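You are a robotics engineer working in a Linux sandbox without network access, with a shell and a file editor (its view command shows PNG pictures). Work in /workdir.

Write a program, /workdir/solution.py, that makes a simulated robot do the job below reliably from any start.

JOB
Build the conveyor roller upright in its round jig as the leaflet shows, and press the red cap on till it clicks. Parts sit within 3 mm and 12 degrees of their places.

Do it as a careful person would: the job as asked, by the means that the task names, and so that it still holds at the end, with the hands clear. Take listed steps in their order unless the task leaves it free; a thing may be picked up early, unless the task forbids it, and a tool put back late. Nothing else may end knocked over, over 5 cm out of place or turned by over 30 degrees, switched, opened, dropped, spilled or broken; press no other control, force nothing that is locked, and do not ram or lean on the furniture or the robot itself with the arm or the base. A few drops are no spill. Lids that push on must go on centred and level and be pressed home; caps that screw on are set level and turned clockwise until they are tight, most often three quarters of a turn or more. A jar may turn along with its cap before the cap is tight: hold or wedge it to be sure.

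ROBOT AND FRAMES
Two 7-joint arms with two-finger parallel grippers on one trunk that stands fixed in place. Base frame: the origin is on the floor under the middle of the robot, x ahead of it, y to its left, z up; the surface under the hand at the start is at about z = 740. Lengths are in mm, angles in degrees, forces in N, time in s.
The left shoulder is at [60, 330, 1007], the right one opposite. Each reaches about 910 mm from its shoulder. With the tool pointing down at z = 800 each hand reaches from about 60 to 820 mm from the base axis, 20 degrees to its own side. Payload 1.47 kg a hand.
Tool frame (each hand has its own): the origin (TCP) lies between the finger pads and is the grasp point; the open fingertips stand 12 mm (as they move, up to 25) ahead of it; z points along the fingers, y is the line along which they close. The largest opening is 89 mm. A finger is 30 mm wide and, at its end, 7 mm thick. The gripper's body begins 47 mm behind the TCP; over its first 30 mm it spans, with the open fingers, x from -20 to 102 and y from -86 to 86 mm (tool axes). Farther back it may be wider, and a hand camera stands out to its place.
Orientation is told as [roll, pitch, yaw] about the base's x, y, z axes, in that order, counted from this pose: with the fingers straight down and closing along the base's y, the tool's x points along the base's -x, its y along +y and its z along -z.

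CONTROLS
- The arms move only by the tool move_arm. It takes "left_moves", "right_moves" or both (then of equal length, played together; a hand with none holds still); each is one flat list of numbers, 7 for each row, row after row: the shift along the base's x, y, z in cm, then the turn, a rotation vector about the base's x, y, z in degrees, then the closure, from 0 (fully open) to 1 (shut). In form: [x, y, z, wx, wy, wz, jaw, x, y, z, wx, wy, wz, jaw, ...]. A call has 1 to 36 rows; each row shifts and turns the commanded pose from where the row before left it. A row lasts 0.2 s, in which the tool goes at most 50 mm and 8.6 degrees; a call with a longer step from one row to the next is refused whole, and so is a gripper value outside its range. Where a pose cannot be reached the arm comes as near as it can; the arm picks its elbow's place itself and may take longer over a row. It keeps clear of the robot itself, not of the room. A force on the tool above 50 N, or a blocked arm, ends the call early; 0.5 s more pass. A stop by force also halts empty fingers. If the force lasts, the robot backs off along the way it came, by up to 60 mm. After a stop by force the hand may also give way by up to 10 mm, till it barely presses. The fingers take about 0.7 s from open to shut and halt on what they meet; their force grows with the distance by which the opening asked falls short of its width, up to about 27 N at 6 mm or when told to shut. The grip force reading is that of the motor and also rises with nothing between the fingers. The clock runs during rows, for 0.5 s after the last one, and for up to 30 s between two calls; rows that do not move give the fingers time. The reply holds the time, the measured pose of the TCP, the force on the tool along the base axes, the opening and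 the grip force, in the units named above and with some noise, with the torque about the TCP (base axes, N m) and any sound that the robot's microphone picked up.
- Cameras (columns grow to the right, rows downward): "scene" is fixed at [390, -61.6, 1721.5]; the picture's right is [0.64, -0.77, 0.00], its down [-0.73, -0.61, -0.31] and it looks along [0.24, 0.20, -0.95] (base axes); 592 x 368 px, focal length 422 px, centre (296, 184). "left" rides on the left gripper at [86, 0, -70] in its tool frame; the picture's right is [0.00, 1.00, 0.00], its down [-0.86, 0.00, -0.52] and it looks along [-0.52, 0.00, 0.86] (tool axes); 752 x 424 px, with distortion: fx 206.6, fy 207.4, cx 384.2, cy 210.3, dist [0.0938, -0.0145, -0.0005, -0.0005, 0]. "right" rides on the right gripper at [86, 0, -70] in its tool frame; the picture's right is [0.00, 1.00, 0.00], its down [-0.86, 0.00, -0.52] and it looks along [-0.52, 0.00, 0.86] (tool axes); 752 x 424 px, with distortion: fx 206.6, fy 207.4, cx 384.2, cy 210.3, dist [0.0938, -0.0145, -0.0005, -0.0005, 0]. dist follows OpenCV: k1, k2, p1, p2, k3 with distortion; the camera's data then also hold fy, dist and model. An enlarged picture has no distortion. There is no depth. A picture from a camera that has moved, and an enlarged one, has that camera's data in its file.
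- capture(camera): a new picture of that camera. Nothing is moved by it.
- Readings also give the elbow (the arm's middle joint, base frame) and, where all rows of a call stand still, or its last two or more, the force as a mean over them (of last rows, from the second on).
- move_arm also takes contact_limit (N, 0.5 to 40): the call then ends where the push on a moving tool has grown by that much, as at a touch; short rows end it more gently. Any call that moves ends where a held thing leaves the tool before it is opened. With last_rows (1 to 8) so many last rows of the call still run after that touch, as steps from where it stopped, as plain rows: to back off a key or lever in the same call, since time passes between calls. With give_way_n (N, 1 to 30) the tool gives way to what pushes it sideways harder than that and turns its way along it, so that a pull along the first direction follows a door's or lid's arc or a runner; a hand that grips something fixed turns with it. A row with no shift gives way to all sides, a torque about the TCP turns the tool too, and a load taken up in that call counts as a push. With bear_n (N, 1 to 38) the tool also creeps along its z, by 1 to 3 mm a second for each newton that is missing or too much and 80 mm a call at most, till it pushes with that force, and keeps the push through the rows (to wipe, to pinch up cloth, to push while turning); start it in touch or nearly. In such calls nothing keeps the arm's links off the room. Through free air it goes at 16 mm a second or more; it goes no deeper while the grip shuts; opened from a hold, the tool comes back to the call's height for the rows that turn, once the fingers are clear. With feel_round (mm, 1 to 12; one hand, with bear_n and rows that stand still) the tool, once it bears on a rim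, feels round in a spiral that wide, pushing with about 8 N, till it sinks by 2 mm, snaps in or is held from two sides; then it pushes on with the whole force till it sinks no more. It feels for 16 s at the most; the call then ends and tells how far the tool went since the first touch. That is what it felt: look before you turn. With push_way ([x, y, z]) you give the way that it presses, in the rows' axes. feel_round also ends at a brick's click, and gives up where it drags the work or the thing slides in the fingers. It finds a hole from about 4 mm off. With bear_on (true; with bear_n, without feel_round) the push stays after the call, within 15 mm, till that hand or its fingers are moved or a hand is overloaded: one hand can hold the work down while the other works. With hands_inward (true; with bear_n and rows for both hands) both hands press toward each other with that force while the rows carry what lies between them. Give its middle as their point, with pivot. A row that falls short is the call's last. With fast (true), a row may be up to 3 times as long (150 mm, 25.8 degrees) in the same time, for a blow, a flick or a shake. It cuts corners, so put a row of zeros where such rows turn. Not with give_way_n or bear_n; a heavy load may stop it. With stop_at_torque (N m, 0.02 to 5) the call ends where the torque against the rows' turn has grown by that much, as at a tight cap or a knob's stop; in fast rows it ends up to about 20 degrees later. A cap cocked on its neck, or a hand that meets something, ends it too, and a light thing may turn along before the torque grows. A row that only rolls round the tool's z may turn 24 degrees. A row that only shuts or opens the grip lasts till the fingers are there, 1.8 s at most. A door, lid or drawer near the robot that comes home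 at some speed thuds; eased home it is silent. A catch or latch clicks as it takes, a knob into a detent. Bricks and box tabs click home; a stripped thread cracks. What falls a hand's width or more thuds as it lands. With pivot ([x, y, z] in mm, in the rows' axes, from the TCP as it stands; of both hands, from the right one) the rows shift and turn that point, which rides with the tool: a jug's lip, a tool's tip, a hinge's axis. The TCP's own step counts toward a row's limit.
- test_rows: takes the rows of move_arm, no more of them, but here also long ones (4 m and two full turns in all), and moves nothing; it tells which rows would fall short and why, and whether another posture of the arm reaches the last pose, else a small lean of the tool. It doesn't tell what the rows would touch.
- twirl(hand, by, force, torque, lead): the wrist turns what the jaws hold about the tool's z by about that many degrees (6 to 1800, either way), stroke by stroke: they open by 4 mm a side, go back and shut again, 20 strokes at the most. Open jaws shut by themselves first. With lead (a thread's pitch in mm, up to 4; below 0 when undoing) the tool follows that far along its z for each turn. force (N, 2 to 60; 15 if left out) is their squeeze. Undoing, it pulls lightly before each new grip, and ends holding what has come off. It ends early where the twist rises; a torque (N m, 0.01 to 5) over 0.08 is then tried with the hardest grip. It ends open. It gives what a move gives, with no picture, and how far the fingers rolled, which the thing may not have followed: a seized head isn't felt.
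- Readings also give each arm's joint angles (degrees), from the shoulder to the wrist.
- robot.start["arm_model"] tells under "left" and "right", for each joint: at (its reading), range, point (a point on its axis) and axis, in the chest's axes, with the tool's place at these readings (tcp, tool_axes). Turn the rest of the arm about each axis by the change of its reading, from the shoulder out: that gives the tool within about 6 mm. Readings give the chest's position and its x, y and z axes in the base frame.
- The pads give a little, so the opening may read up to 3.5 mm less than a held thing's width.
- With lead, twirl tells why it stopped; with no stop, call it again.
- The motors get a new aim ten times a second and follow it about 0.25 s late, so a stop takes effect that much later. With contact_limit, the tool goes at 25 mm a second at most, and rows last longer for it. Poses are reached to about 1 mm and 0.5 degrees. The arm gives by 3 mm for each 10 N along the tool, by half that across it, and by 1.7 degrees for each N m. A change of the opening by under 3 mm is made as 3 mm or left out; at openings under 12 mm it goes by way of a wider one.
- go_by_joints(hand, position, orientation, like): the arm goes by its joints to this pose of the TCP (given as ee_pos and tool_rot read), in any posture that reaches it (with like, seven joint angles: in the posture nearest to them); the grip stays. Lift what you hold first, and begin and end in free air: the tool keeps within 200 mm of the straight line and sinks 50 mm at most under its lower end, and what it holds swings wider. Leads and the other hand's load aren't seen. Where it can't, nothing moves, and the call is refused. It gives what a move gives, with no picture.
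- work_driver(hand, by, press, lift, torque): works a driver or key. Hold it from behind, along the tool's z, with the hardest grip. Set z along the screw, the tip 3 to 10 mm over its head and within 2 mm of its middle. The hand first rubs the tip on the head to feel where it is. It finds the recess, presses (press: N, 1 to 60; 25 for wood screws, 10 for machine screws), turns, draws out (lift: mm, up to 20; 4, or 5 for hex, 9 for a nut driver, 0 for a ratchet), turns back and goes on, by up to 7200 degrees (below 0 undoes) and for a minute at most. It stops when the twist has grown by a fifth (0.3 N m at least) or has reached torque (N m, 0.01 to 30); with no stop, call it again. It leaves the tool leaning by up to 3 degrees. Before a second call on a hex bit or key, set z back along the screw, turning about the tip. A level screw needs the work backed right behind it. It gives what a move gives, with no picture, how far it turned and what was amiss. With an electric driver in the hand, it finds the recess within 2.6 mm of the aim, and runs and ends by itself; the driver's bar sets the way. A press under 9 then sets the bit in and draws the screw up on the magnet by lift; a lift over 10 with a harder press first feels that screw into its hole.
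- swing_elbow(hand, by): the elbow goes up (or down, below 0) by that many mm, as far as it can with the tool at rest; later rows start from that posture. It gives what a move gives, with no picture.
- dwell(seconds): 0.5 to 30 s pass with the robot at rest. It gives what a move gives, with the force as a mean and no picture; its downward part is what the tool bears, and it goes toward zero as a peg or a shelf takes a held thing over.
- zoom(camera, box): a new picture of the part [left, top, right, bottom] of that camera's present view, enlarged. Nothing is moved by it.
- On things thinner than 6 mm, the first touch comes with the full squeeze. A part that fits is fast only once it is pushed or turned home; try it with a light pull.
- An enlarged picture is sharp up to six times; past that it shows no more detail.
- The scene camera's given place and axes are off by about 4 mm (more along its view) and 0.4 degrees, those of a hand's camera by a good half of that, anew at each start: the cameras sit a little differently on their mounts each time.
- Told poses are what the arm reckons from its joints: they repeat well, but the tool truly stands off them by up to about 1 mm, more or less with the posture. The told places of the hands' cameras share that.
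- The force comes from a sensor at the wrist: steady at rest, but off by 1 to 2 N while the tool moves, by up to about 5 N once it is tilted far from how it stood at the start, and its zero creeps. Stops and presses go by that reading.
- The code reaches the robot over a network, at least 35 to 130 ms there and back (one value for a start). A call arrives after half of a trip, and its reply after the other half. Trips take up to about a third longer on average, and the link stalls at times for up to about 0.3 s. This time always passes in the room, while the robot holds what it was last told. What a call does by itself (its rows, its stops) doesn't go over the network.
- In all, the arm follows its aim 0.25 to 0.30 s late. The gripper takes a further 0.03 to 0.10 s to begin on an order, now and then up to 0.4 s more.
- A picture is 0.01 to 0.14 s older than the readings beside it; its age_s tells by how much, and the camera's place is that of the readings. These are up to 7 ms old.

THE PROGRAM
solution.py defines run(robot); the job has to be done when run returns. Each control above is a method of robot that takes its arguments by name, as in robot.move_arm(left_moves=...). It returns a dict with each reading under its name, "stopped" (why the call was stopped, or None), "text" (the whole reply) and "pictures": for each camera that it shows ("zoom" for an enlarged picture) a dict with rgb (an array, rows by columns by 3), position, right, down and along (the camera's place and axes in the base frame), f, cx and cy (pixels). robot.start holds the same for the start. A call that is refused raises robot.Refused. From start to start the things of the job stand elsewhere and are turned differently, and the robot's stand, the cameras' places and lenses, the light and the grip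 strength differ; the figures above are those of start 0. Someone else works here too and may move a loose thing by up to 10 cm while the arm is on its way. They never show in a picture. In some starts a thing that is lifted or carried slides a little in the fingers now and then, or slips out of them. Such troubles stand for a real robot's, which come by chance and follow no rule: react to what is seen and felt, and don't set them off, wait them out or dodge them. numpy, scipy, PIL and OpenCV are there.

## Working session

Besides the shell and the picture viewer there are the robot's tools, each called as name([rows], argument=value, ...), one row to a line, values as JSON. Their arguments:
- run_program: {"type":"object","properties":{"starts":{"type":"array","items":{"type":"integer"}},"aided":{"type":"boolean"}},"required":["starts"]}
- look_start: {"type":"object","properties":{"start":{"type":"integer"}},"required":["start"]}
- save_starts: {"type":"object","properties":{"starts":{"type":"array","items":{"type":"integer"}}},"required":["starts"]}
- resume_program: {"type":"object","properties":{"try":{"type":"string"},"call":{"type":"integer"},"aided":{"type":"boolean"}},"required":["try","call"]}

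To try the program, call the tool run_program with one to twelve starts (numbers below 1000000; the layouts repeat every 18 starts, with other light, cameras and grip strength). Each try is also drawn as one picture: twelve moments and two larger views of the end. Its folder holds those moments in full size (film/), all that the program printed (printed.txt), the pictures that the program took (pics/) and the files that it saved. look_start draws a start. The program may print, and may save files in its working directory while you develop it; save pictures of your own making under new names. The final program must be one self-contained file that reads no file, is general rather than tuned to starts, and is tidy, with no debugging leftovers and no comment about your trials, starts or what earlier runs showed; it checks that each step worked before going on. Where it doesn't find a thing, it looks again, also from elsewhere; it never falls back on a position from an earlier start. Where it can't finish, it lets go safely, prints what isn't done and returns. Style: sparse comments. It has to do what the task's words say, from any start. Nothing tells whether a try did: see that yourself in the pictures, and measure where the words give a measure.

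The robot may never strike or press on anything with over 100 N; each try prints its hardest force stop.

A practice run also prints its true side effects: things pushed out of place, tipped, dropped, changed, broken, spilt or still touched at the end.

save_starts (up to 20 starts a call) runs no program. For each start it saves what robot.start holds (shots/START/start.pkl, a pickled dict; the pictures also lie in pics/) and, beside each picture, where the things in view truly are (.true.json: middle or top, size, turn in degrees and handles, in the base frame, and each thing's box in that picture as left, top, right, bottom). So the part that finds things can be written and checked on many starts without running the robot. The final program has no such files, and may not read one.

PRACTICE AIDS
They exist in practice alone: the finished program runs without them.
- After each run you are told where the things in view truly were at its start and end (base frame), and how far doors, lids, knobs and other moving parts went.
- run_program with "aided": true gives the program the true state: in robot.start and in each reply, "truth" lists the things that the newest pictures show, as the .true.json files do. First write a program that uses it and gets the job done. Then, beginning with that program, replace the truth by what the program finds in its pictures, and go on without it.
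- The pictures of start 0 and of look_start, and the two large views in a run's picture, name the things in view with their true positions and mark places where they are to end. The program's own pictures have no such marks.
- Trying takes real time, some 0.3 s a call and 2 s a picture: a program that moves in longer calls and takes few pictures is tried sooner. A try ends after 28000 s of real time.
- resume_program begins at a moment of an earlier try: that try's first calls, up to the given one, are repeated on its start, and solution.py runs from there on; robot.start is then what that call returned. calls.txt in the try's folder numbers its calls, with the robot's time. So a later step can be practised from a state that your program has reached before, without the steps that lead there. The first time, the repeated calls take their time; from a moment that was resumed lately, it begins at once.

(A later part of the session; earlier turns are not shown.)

run_program(starts=[1055,1056,1057,1058,1059,1060,1061,1062,1063,1064,1065,1066])

```text
start 1055: the program ran to its end; ended at 678 s after 404 calls; force stops 0; side effects: none; picture: runs/056_start1055/film.png
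truly, at the start (base frame, mm): round roller jig middle [706.0, -92.0, 766.0], turned 31.0 degrees; six-sided roller shaft middle [600.0, -10.0, 767.0], turned -102.0 degrees; black conveyor wheel middle [649.0, 156.0, 753.0], turned -15.0 degrees; long white spacer middle [591.0, -240.0, 764.0], turned -157.0 degrees; black conveyor wheel middle [685.0, 303.0, 753.0], turned 79.0 degrees; short blue spacer middle [820.0, -33.0, 757.0], turned 94.0 degrees; black conveyor wheel middle [730.0, 74.0, 753.0], turned -49.0 degrees; orange drive gear middle [762.0, -284.0, 754.0], turned 148.0 degrees; yellow bearing bush middle [550.0, -288.0, 753.0], turned -164.0 degrees; red retaining cap middle [634.0, -202.0, 753.0], turned 105.0 degrees; roller kit board middle [675.0, -10.0, 754.0], turned -90.0 degrees
truly, at the end (base frame, mm): round roller jig middle [706.0, -92.0, 766.0], turned 31.0 degrees; six-sided roller shaft middle [706.0, -92.0, 847.0], turned -13.0 degrees; black conveyor wheel middle [706.0, -92.0, 848.0], turned -73.0 degrees; long white spacer middle [706.0, -92.0, 823.0], turned -153.0 degrees; black conveyor wheel middle [706.0, -92.0, 884.0], turned 49.0 degrees; short blue spacer middle [706.0, -92.0, 866.0], turned 104.0 degrees; black conveyor wheel middle [706.0, -92.0, 798.0], turned -77.0 degrees; orange drive gear middle [706.0, -92.0, 899.0], turned 103.0 degrees; yellow bearing bush middle [706.0, -92.0, 914.0], turned -153.0 degrees; red retaining cap middle [706.0, -92.0, 929.0], turned 63.0 degrees
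Setback: the right hand was stopped: stopped in row 5 (right hand): the held thing left the tool; the commanded pose is now the measured one.

start 1056: the program ran to its end; ended at 776 s after 466 calls; force stops 0; side effects: none; picture: runs/056_start1056/film.png
truly, at the start (base frame, mm): round roller jig middle [676.0, -54.0, 766.0], turned -90.0 degrees; six-sided roller shaft middle [600.0, 39.0, 767.0], turned -80.0 degrees; black conveyor wheel middle [593.0, 238.0, 753.0], turned 93.0 degrees; long white spacer middle [537.0, 119.0, 764.0], turned -14.0 degrees; black conveyor wheel middle [522.0, 197.0, 752.0], turned -97.0 degrees; short blue spacer middle [713.0, -264.0, 757.0], turned 25.0 degrees; black conveyor wheel middle [519.0, 55.0, 752.0], turned 149.0 degrees; orange drive gear middle [521.0, -113.0, 753.0], turned 161.0 degrees; yellow bearing bush middle [666.0, 126.0, 753.0], turned -59.0 degrees; red retaining cap middle [727.0, -179.0, 753.0], turned -73.0 degrees; roller kit board middle [675.0, 40.0, 754.0], turned -90.0 degrees
truly, at the end (base frame, mm): round roller jig middle [676.0, -54.0, 766.0], turned -90.0 degrees; six-sided roller shaft middle [676.0, -54.0, 847.0], turned -9.0 degrees; black conveyor wheel middle [676.0, -54.0, 884.0], turned 113.0 degrees; long white spacer middle [677.0, -55.0, 823.0], turned -14.0 degrees; black conveyor wheel middle [677.0, -54.0, 848.0], turned -69.0 degrees; short blue spacer middle [676.0, -54.0, 866.0], turned 45.0 degrees; black conveyor wheel middle [676.0, -54.0, 798.0], turned 112.0 degrees; orange drive gear middle [677.0, -54.0, 899.0], turned 172.0 degrees; yellow bearing bush middle [676.0, -54.0, 914.0], turned -70.0 degrees; red retaining cap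 middle [676.0, -54.0, 929.0], turned -53.0 degrees

start 1057: the program ran to its end; ended at 622 s after 377 calls; force stops 0; side effects: none; picture: runs/056_start1057/film.png
truly, at the start (base frame, mm): round roller jig middle [671.0, 37.0, 766.0], turned -84.0 degrees; six-sided roller shaft middle [600.0, -11.0, 767.0], turned -84.0 degrees; black conveyor wheel middle [814.0, -127.0, 753.0], turned -109.0 degrees; long white spacer middle [756.0, -101.0, 764.0], turned -71.0 degrees; black conveyor wheel middle [529.0, 42.0, 753.0], turned -31.0 degrees; short blue spacer middle [685.0, -96.0, 757.0], turned 88.0 degrees; black conveyor wheel middle [720.0, 296.0, 753.0], turned 102.0 degrees; orange drive gear middle [608.0, -276.0, 754.0], turned 135.0 degrees; yellow bearing bush middle [649.0, -160.0, 753.0], turned 127.0 degrees; red retaining cap middle [696.0, -174.0, 753.0], turned -11.0 degrees; roller kit board middle [675.0, -10.0, 754.0], turned -90.0 degrees
truly, at the end (base frame, mm): round roller jig middle [671.0, 37.0, 766.0], turned -84.0 degrees; six-sided roller shaft middle [671.0, 37.0, 847.0], turned 0.0 degrees; black conveyor wheel middle [671.0, 37.0, 848.0], turned -120.0 degrees; long white spacer middle [670.0, 37.0, 823.0], turned -60.0 degrees; black conveyor wheel middle [671.0, 37.0, 798.0], turned 1.0 degrees; short blue spacer middle [671.0, 37.0, 866.0], turned 98.0 degrees; black conveyor wheel middle [671.0, 37.0, 884.0], turned 61.0 degrees; orange drive gear middle [671.0, 37.0, 899.0], turned -178.0 degrees; yellow bearing bush middle [671.0, 37.0, 914.0], turned 137.0 degrees; red retaining cap middle [671.0, 37.0, 929.0], turned 0.0 degrees

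start 1058: the program ran to its end; ended at 633 s after 381 calls; force stops 0; side effects: none; picture: runs/056_start1058/film.png
truly, at the start (base frame, mm): round roller jig middle [734.0, -76.0, 766.0], turned -91.0 degrees; six-sided roller shaft middle [550.0, -10.0, 767.0], turned -131.0 degrees; black conveyor wheel middle [576.0, 121.0, 753.0], turned 83.0 degrees; long white spacer middle [576.0, -303.0, 764.0], turned 153.0 degrees; black conveyor wheel middle [480.0, 116.0, 753.0], turned -102.0 degrees; short blue spacer middle [654.0, 188.0, 757.0], turned 81.0 degrees; black conveyor wheel middle [603.0, 306.0, 753.0], turned 176.0 degrees; orange drive gear middle [607.0, -3.0, 754.0], turned -18.0 degrees; yellow bearing bush middle [499.0, -249.0, 753.0], turned -145.0 degrees; red retaining cap middle [518.0, -95.0, 753.0], turned -73.0 degrees; roller kit board middle [625.0, -10.0, 754.0], turned -90.0 degrees
truly, at the end (base frame, mm): round roller jig middle [734.0, -76.0, 766.0], turned -91.0 degrees; six-sided roller shaft middle [734.0, -76.0, 847.0], turned -1.0 degrees; black conveyor wheel middle [734.0, -76.0, 798.0], turned 1.0 degrees; long white spacer middle [734.0, -76.0, 823.0], turned 162.0 degrees; black conveyor wheel middle [735.0, -76.0, 848.0], turned -122.0 degrees; short blue spacer middle [734.0, -76.0, 866.0], turned 76.0 degrees; black conveyor wheel middle [734.0, -76.0, 884.0], turned 119.0 degrees; orange drive gear middle [734.0, -76.0, 899.0], turned -1.0 degrees; yellow bearing bush middle [735.0, -76.0, 914.0], turned -144.0 degrees; red retaining cap middle [734.0, -76.0, 929.0], turned -83.0 degrees

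start 1059: the program ran to its end; ended at 672 s after 391 calls; force stops 0; side effects: none; picture: runs/056_start1059/film.png
truly, at the start (base frame, mm): round roller jig middle [655.0, 289.0, 766.0], turned 71.0 degrees; six-sided roller shaft middle [550.0, -11.0, 767.0], turned -95.0 degrees; black conveyor wheel middle [491.0, -99.0, 753.0], turned -176.0 degrees; long white spacer middle [484.0, -253.0, 764.0], turned 130.0 degrees; black conveyor wheel middle [663.0, 42.0, 753.0], turned -173.0 degrees; short blue spacer middle [684.0, -70.0, 757.0], turned -128.0 degrees; black conveyor wheel middle [552.0, 175.0, 753.0], turned 90.0 degrees; orange drive gear middle [548.0, -313.0, 754.0], turned -112.0 degrees; yellow bearing bush middle [520.0, -172.0, 753.0], turned 144.0 degrees; red retaining cap middle [607.0, -303.0, 753.0], turned 52.0 degrees; roller kit board middle [625.0, -10.0, 754.0], turned -90.0 degrees; blue resist-coated plate middle [172.0, 610.0, 1052.0], turned -90.0 degrees; blue resist-coated plate middle [142.0, 610.0, 1052.0], turned -90.0 degrees
truly, at the end (base frame, mm): round roller jig middle [655.0, 289.0, 766.0], turned 71.0 degrees; six-sided roller shaft middle [655.0, 289.0, 847.0], turned 15.0 degrees; black conveyor wheel middle [656.0, 288.0, 884.0], turned -105.0 degrees; long white spacer middle [656.0, 289.0, 823.0], turned -130.0 degrees; black conveyor wheel middle [656.0, 288.0, 848.0], turned -163.0 degrees; short blue spacer middle [655.0, 289.0, 866.0], turned -108.0 degrees; black conveyor wheel middle [655.0, 289.0, 798.0], turned 74.0 degrees; orange drive gear middle [655.0, 289.0, 899.0], turned -46.0 degrees; yellow bearing bush middle [656.0, 289.0, 914.0], turned -116.0 degrees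; red retaining cap middle [655.0, 289.0, 929.0], turned 152.0 degrees; blue resist-coated plate middle [172.0, 610.0, 1052.0], turned -90.0 degrees; plate cassette middle [90.0, 610.0, 979.0], turned -90.0 degrees
Setback: the left hand was stopped: stopped in row 6 (left hand): the held thing left the tool; the commanded pose is now the measured one.

start 1060: the program ran to its end; ended at 626 s after 375 calls; force stops 0; side effects: none; picture: runs/056_start1060/film.png
truly, at the start (base frame, mm): round roller jig middle [598.0, -167.0, 766.0], turned -125.0 degrees; six-sided roller shaft middle [550.0, 39.0, 767.0], turned -61.0 degrees; black conveyor wheel middle [487.0, 128.0, 753.0], turned -141.0 degrees; long white spacer middle [747.0, -215.0, 764.0], turned 136.0 degrees; black conveyor wheel middle [520.0, 278.0, 753.0], turned 112.0 degrees; short blue spacer middle [514.0, -69.0, 757.0], turned 129.0 degrees; black conveyor wheel middle [611.0, 363.0, 753.0], turned -17.0 degrees; orange drive gear middle [498.0, 46.0, 754.0], turned 121.0 degrees; yellow bearing bush middle [562.0, -267.0, 753.0], turned -89.0 degrees; red retaining cap middle [672.0, -35.0, 753.0], turned -13.0 degrees; roller kit board middle [625.0, 40.0, 754.0], turned -90.0 degrees
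truly, at the end (base frame, mm): round roller jig middle [598.0, -167.0, 766.0], turned -125.0 degrees; six-sided roller shaft middle [598.0, -167.0, 847.0], turned -70.0 degrees; black conveyor wheel middle [598.0, -167.0, 798.0], turned 172.0 degrees; long white spacer middle [598.0, -167.0, 823.0], turned 86.0 degrees; black conveyor wheel middle [599.0, -167.0, 848.0], turned 52.0 degrees; short blue spacer middle [598.0, -167.0, 866.0], turned 120.0 degrees; black conveyor wheel middle [598.0, -167.0, 884.0], turned -130.0 degrees; orange drive gear middle [598.0, -167.0, 899.0], turned 112.0 degrees; yellow bearing bush middle [599.0, -167.0, 914.0], turned -79.0 degrees; red retaining cap middle [598.0, -167.0, 929.0], turned -23.0 degrees; blue resist-coated plate middle [172.0, 660.0, 1052.0], turned -90.0 degrees; blue resist-coated plate middle [142.0, 660.0, 1052.0], turned -90.0 degrees

start 1061: the program ran to its end; ended at 661 s after 384 calls; force stops 0; side effects: none; picture: runs/056_start1061/film.png
truly, at the start (base frame, mm): round roller jig middle [480.0, -244.0, 766.0], turned -95.0 degrees; six-sided roller shaft middle [550.0, -11.0, 767.0], turned -25.0 degrees; black conveyor wheel middle [664.0, -10.0, 753.0], turned -94.0 degrees; long white spacer middle [615.0, -80.0, 764.0], turned -4.0 degrees; black conveyor wheel middle [480.0, 140.0, 753.0], turned -77.0 degrees; short blue spacer middle [632.0, -284.0, 757.0], turned -70.0 degrees; black conveyor wheel middle [587.0, 322.0, 753.0], turned 140.0 degrees; orange drive gear middle [477.0, -17.0, 754.0], turned 162.0 degrees; yellow bearing bush middle [766.0, -41.0, 753.0], turned -64.0 degrees; red retaining cap middle [699.0, -81.0, 753.0], turned -13.0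 degrees; roller kit board middle [625.0, -10.0, 754.0], turned -90.0 degrees
truly, at the end (base frame, mm): round roller jig middle [480.0, -244.0, 766.0], turned -95.0 degrees; six-sided roller shaft middle [480.0, -244.0, 847.0], turned -79.0 degrees; black conveyor wheel middle [480.0, -244.0, 798.0], turned -139.0 degrees; long white spacer middle [480.0, -244.0, 823.0], turned -15.0 degrees; black conveyor wheel middle [481.0, -244.0, 848.0], turned -140.0 degrees; short blue spacer middle [480.0, -244.0, 866.0], turned -111.0 degrees; black conveyor wheel middle [480.0, -244.0, 884.0], turned 41.0 degrees; orange drive gear middle [480.0, -244.0, 899.0], turned 159.0 degrees; yellow bearing bush middle [480.0, -244.0, 914.0], turned -34.0 degrees; red retaining cap middle [480.0, -244.0, 929.0], turned -13.0 degrees

start 1062: the program ran to its end; ended at 751 s after 447 calls; force stops 0; side effects: none; picture: runs/056_start1062/film.png
truly, at the start (base frame, mm): round roller jig middle [709.0, 32.0, 766.0], turned -38.0 degrees; six-sided roller shaft middle [600.0, -11.0, 767.0], turned -100.0 degrees; black conveyor wheel middle [588.0, 185.0, 753.0], turned 178.0 degrees; long white spacer middle [561.0, 131.0, 764.0], turned -30.0 degrees; black conveyor wheel middle [668.0, 326.0, 753.0], turned -9.0 degrees; short blue spacer middle [560.0, -2.0, 757.0], turned -66.0 degrees; black conveyor wheel middle [724.0, 240.0, 753.0], turned -76.0 degrees; orange drive gear middle [698.0, -197.0, 754.0], turned -39.0 degrees; yellow bearing bush middle [643.0, -101.0, 753.0], turned 134.0 degrees; red retaining cap middle [541.0, -271.0, 753.0], turned -119.0 degrees; roller kit board middle [675.0, -10.0, 754.0], turned -90.0 degrees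; blue resist-coated plate middle [222.0, 610.0, 1052.0], turned -90.0 degrees; blue resist-coated plate middle [192.0, 610.0, 1052.0], turned -90.0 degrees
truly, at the end (base frame, mm): round roller jig middle [709.0, 32.0, 766.0], turned -38.0 degrees; six-sided roller shaft middle [709.0, 32.0, 847.0], turned -1.0 degrees; black conveyor wheel middle [709.0, 32.0, 798.0], turned 120.0 degrees; long white spacer middle [710.0, 32.0, 823.0], turned -33.0 degrees; black conveyor wheel middle [710.0, 32.0, 884.0], turned -60.0 degrees; short blue spacer middle [710.0, 32.0, 866.0], turned -79.0 degrees; black conveyor wheel middle [710.0, 32.0, 848.0], turned -64.0 degrees; orange drive gear middle [710.0, 32.0, 899.0], turned 0.0 degrees; yellow bearing bush middle [709.0, 32.0, 914.0], turned 145.0 degrees; red retaining cap middle [709.0, 32.0, 929.0], turned 18.0 degrees; blue resist-coated plate middle [222.0, 610.0, 1052.0], turned -90.0 degrees; blue resist-coated plate middle [192.0, 610.0, 1052.0], turned -90.0 degrees; plate cassette middle [140.0, 610.0, 979.0], turned -90.0 degrees
Setback: the right hand was stopped: stopped in row 6 (right hand): the held thing left the tool; the commanded pose is now the measured one.
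Setback: the right hand was stopped: stopped in row 9 (right hand): the held thing left the tool; the commanded pose is now the measured one.

start 1063: the program ran to its end; ended at 720 s after 436 calls; force stops 0; side effects: none; picture: runs/056_start1063/film.png
truly, at the start (base frame, mm): round roller jig middle [639.0, -45.0, 766.0], turned 152.0 degrees; six-sided roller shaft middle [550.0, -11.0, 767.0], turned -91.0 degrees; black conveyor wheel middle [550.0, 131.0, 753.0], turned -56.0 degrees; long white spacer middle [669.0, 67.0, 764.0], turned -69.0 degrees; black conveyor wheel middle [754.0, -117.0, 753.0], turned 164.0 degrees; short blue spacer middle [462.0, -164.0, 751.0], turned 98.0 degrees; black conveyor wheel middle [583.0, 238.0, 753.0], turned 104.0 degrees; orange drive gear middle [573.0, -178.0, 754.0], turned 97.0 degrees; yellow bearing bush middle [469.0, -238.0, 751.0], turned -107.0 degrees; red retaining cap middle [477.0, 49.0, 753.0], turned 65.0 degrees; roller kit board middle [625.0, -10.0, 754.0], turned -90.0 degrees
truly, at the end (base frame, mm): round roller jig middle [639.0, -45.0, 766.0], turned 152.0 degrees; six-sided roller shaft middle [639.0, -45.0, 847.0], turned -7.0 degrees; black conveyor wheel middle [639.0, -45.0, 848.0], turned -66.0 degrees; long white spacer middle [639.0, -46.0, 823.0], turned -68.0 degrees; black conveyor wheel middle [639.0, -45.0, 798.0], turned 113.0 degrees; short blue spacer middle [639.0, -45.0, 866.0], turned 104.0 degrees; black conveyor wheel middle [639.0, -45.0, 884.0], turned 114.0 degrees; orange drive gear middle [639.0, -45.0, 899.0], turned 113.0 degrees; yellow bearing bush middle [640.0, -45.0, 914.0], turned -98.0 degrees; red retaining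 cap middle [639.0, -45.0, 929.0], turned 45.0 degrees
Setback: the right hand was stopped: stopped in row 6 (right hand): the held thing left the tool; the commanded pose is now the measured one.

start 1064: the program ran to its end; ended at 671 s after 408 calls; force stops 0; side effects: none; picture: runs/056_start1064/film.png
truly, at the start (base frame, mm): round roller jig middle [679.0, 67.0, 766.0], turned 150.0 degrees; six-sided roller shaft middle [550.0, -11.0, 767.0], turned -107.0 degrees; black conveyor wheel middle [634.0, 265.0, 753.0], turned 154.0 degrees; long white spacer middle [706.0, -176.0, 764.0], turned -70.0 degrees; black conveyor wheel middle [548.0, 245.0, 753.0], turned 122.0 degrees; short blue spacer middle [736.0, -221.0, 757.0], turned -56.0 degrees; black conveyor wheel middle [494.0, 65.0, 753.0], turned 15.0 degrees; orange drive gear middle [464.0, -11.0, 751.0], turned -11.0 degrees; yellow bearing bush middle [670.0, -112.0, 753.0], turned -38.0 degrees; red retaining cap middle [718.0, -128.0, 753.0], turned -153.0 degrees
truly, at the end (base frame, mm): round roller jig middle [679.0, 67.0, 766.0], turned 150.0 degrees; six-sided roller shaft middle [679.0, 67.0, 847.0], turned -8.0 degrees; black conveyor wheel middle [680.0, 67.0, 848.0], turned 112.0 degrees; long white spacer middle [679.0, 67.0, 823.0], turned -109.0 degrees; black conveyor wheel middle [680.0, 67.0, 884.0], turned 109.0 degrees; short blue spacer middle [679.0, 67.0, 866.0], turned -38.0 degrees; black conveyor wheel middle [679.0, 67.0, 798.0], turned -8.0 degrees; orange drive gear middle [680.0, 67.0, 899.0], turned 48.0 degrees; yellow bearing bush middle [679.0, 67.0, 914.0], turned -26.0 degrees; red retaining cap middle [679.0, 67.0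, 929.0], turned -142.0 degrees; plate cassette middle [90.0, 610.0, 979.0], turned -90.0 degrees

start 1065: the program ran to its end; ended at 790 s after 444 calls; force stops 0; side effects: none; picture: runs/056_start1065/film.png
truly, at the start (base frame, mm): round roller jig middle [698.0, 46.0, 766.0], turned -179.0 degrees; six-sided roller shaft middle [600.0, -10.0, 767.0], turned -94.0 degrees; black conveyor wheel middle [654.0, 166.0, 753.0], turned 178.0 degrees; long white spacer middle [701.0, -33.0, 764.0], turned 54.0 degrees; black conveyor wheel middle [564.0, 247.0, 753.0], turned -144.0 degrees; short blue spacer middle [792.0, -255.0, 757.0], turned 101.0 degrees; black conveyor wheel middle [687.0, 290.0, 753.0], turned 142.0 degrees; orange drive gear middle [570.0, -207.0, 754.0], turned -12.0 degrees; yellow bearing bush middle [577.0, -309.0, 753.0], turned 37.0 degrees; red retaining cap middle [781.0, -130.0, 753.0], turned 57.0 degrees; plate cassette middle [140.0, 610.0, 979.0], turned -90.0 degrees
truly, at the end (base frame, mm): round roller jig middle [698.0, 46.0, 766.0], turned -179.0 degrees; six-sided roller shaft middle [698.0, 46.0, 847.0], turned 0.0 degrees; black conveyor wheel middle [699.0, 46.0, 798.0], turned 178.0 degrees; long white spacer middle [699.0, 47.0, 823.0], turned -6.0 degrees; black conveyor wheel middle [699.0, 46.0, 848.0], turned -120.0 degrees; short blue spacer middle [699.0, 46.0, 866.0], turned 121.0 degrees; black conveyor wheel middle [699.0, 46.0, 884.0], turned 120.0 degrees; orange drive gear middle [698.0, 46.0, 899.0], turned -2.0 degrees; yellow bearing bush middle [699.0, 47.0, 914.0], turned 59.0 degrees; red retaining cap middle [698.0, 46.0, 929.0], turned 171.0 degrees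; plate cassette middle [140.0, 610.0, 979.0], turned -90.0 degrees
Setback: the right hand was stopped: stopped in row 5 (right hand): the held thing left the tool; the commanded pose is now the measured one.

start 1066: the program ran to its end; ended at 653 s after 391 calls; force stops 0; side effects: none; picture: runs/056_start1066/film.png
truly, at the start (base frame, mm): round roller jig middle [649.0, -244.0, 766.0], turned -118.0 degrees; six-sided roller shaft middle [650.0, 39.0, 767.0], turned -35.0 degrees; black conveyor wheel middle [579.0, 78.0, 753.0], turned -10.0 degrees; long white spacer middle [795.0, -255.0, 764.0], turned 76.0 degrees; black conveyor wheel middle [740.0, 222.0, 753.0], turned -56.0 degrees; short blue spacer middle [598.0, -20.0, 757.0], turned -30.0 degrees; black conveyor wheel middle [567.0, 198.0, 751.0], turned 160.0 degrees; orange drive gear middle [599.0, -120.0, 754.0], turned 80.0 degrees; yellow bearing bush middle [842.0, -195.0, 753.0], turned -17.0 degrees; red retaining cap middle [718.0, 71.0, 753.0], turned 30.0 degrees
truly, at the end (base frame, mm): round roller jig middle [649.0, -244.0, 766.0], turned -118.0 degrees; six-sided roller shaft middle [649.0, -244.0, 847.0], turned -62.0 degrees; black conveyor wheel middle [649.0, -244.0, 798.0], turned -2.0 degrees; long white spacer middle [649.0, -243.0, 823.0], turned 26.0 degrees; black conveyor wheel middle [649.0, -244.0, 884.0], turned -121.0 degrees; short blue spacer middle [650.0, -244.0, 866.0], turned -50.0 degrees; black conveyor wheel middle [649.0, -244.0, 848.0], turned 115.0 degrees; orange drive gear middle [650.0, -244.0, 899.0], turned 60.0 degrees; yellow bearing bush middle [649.0, -244.0, 914.0], turned -7.0 degrees; red retaining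 cap middle [649.0, -244.0, 929.0], turned 10.0 degrees
```

```bash
cd /workdir && cmp solution.py dev/final.py && echo same && python -m py_compile solution.py && echo compiles && wc -l solution.py && grep -nE "open\(|pickle|truth|imwrite|np\.save|np\.load" solution.py; ls -d */ | head -30; ls -dt */*056* *056* 2>/dev/null | head -30
```

```text
same
compiles
2090 solution.py
__pycache__/
dev/
dev_bak034/
dev_bak035/
dev_bak040/
dev_bak043/
dev_bak048/
pics/
runs/
shots/
start0/
runs/056_start1065
runs/056_start1056
runs/056_start1062
runs/056_start1055
runs/056_start1063
runs/056_start1058
runs/056_start1064
runs/056_start1066
runs/056_start1061
runs/056_start1059
runs/056_start1060
runs/056_start1057
```

```bash
cd /workdir && ls runs/056_start1062 runs/056_start1062/film && for d in runs/056_start*; do echo "== $d"; cat $d/printed.txt | head -12; done
```

```text
runs/056_start1062:
calls.txt
film
film.png
pics
printed.txt
solution.py

runs/056_start1062/film:
00_0s.png
01_25s.png
02_71s.png
03_111s.png
04_139s.png
05_174s.png
06_249s.png
07_315s.png
08_389s.png
09_490s.png
10_674s.png
11_751s.png
== runs/056_start1055
Setback: the right hand was stopped: stopped in row 5 (right hand): the held thing left the tool; the commanded pose is now the measured one.
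== runs/056_start1056
== runs/056_start1057
== runs/056_start1058
== runs/056_start1059
Setback: the left hand was stopped: stopped in row 6 (left hand): the held thing left the tool; the commanded pose is now the measured one.
== runs/056_start1060
== runs/056_start1061
== runs/056_start1062
Setback: the right hand was stopped: stopped in row 6 (right hand): the held thing left the tool; the commanded pose is now the measured one.
Setback: the right hand was stopped: stopped in row 9 (right hand): the held thing left the tool; the commanded pose is now the measured one.
== runs/056_start1063
Setback: the right hand was stopped: stopped in row 6 (right hand): the held thing left the tool; the commanded pose is now the measured one.
== runs/056_start1064
== runs/056_start1065
Setback: the right hand was stopped: stopped in row 5 (right hand): the held thing left the tool; the commanded pose is now the measured one.
== runs/056_start1066
```

View /workdir/runs/056_start1062/film.png

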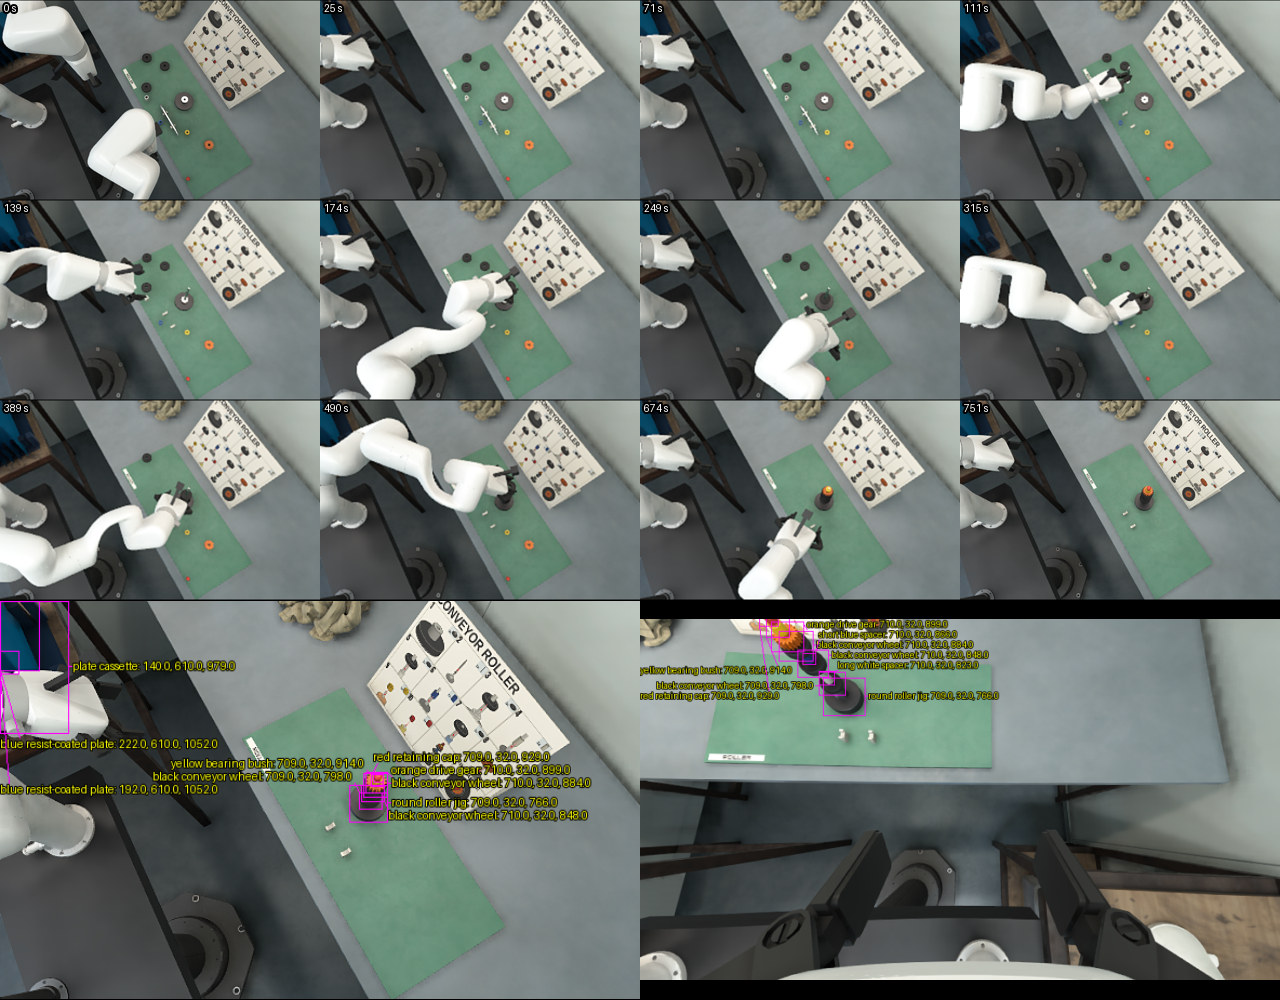

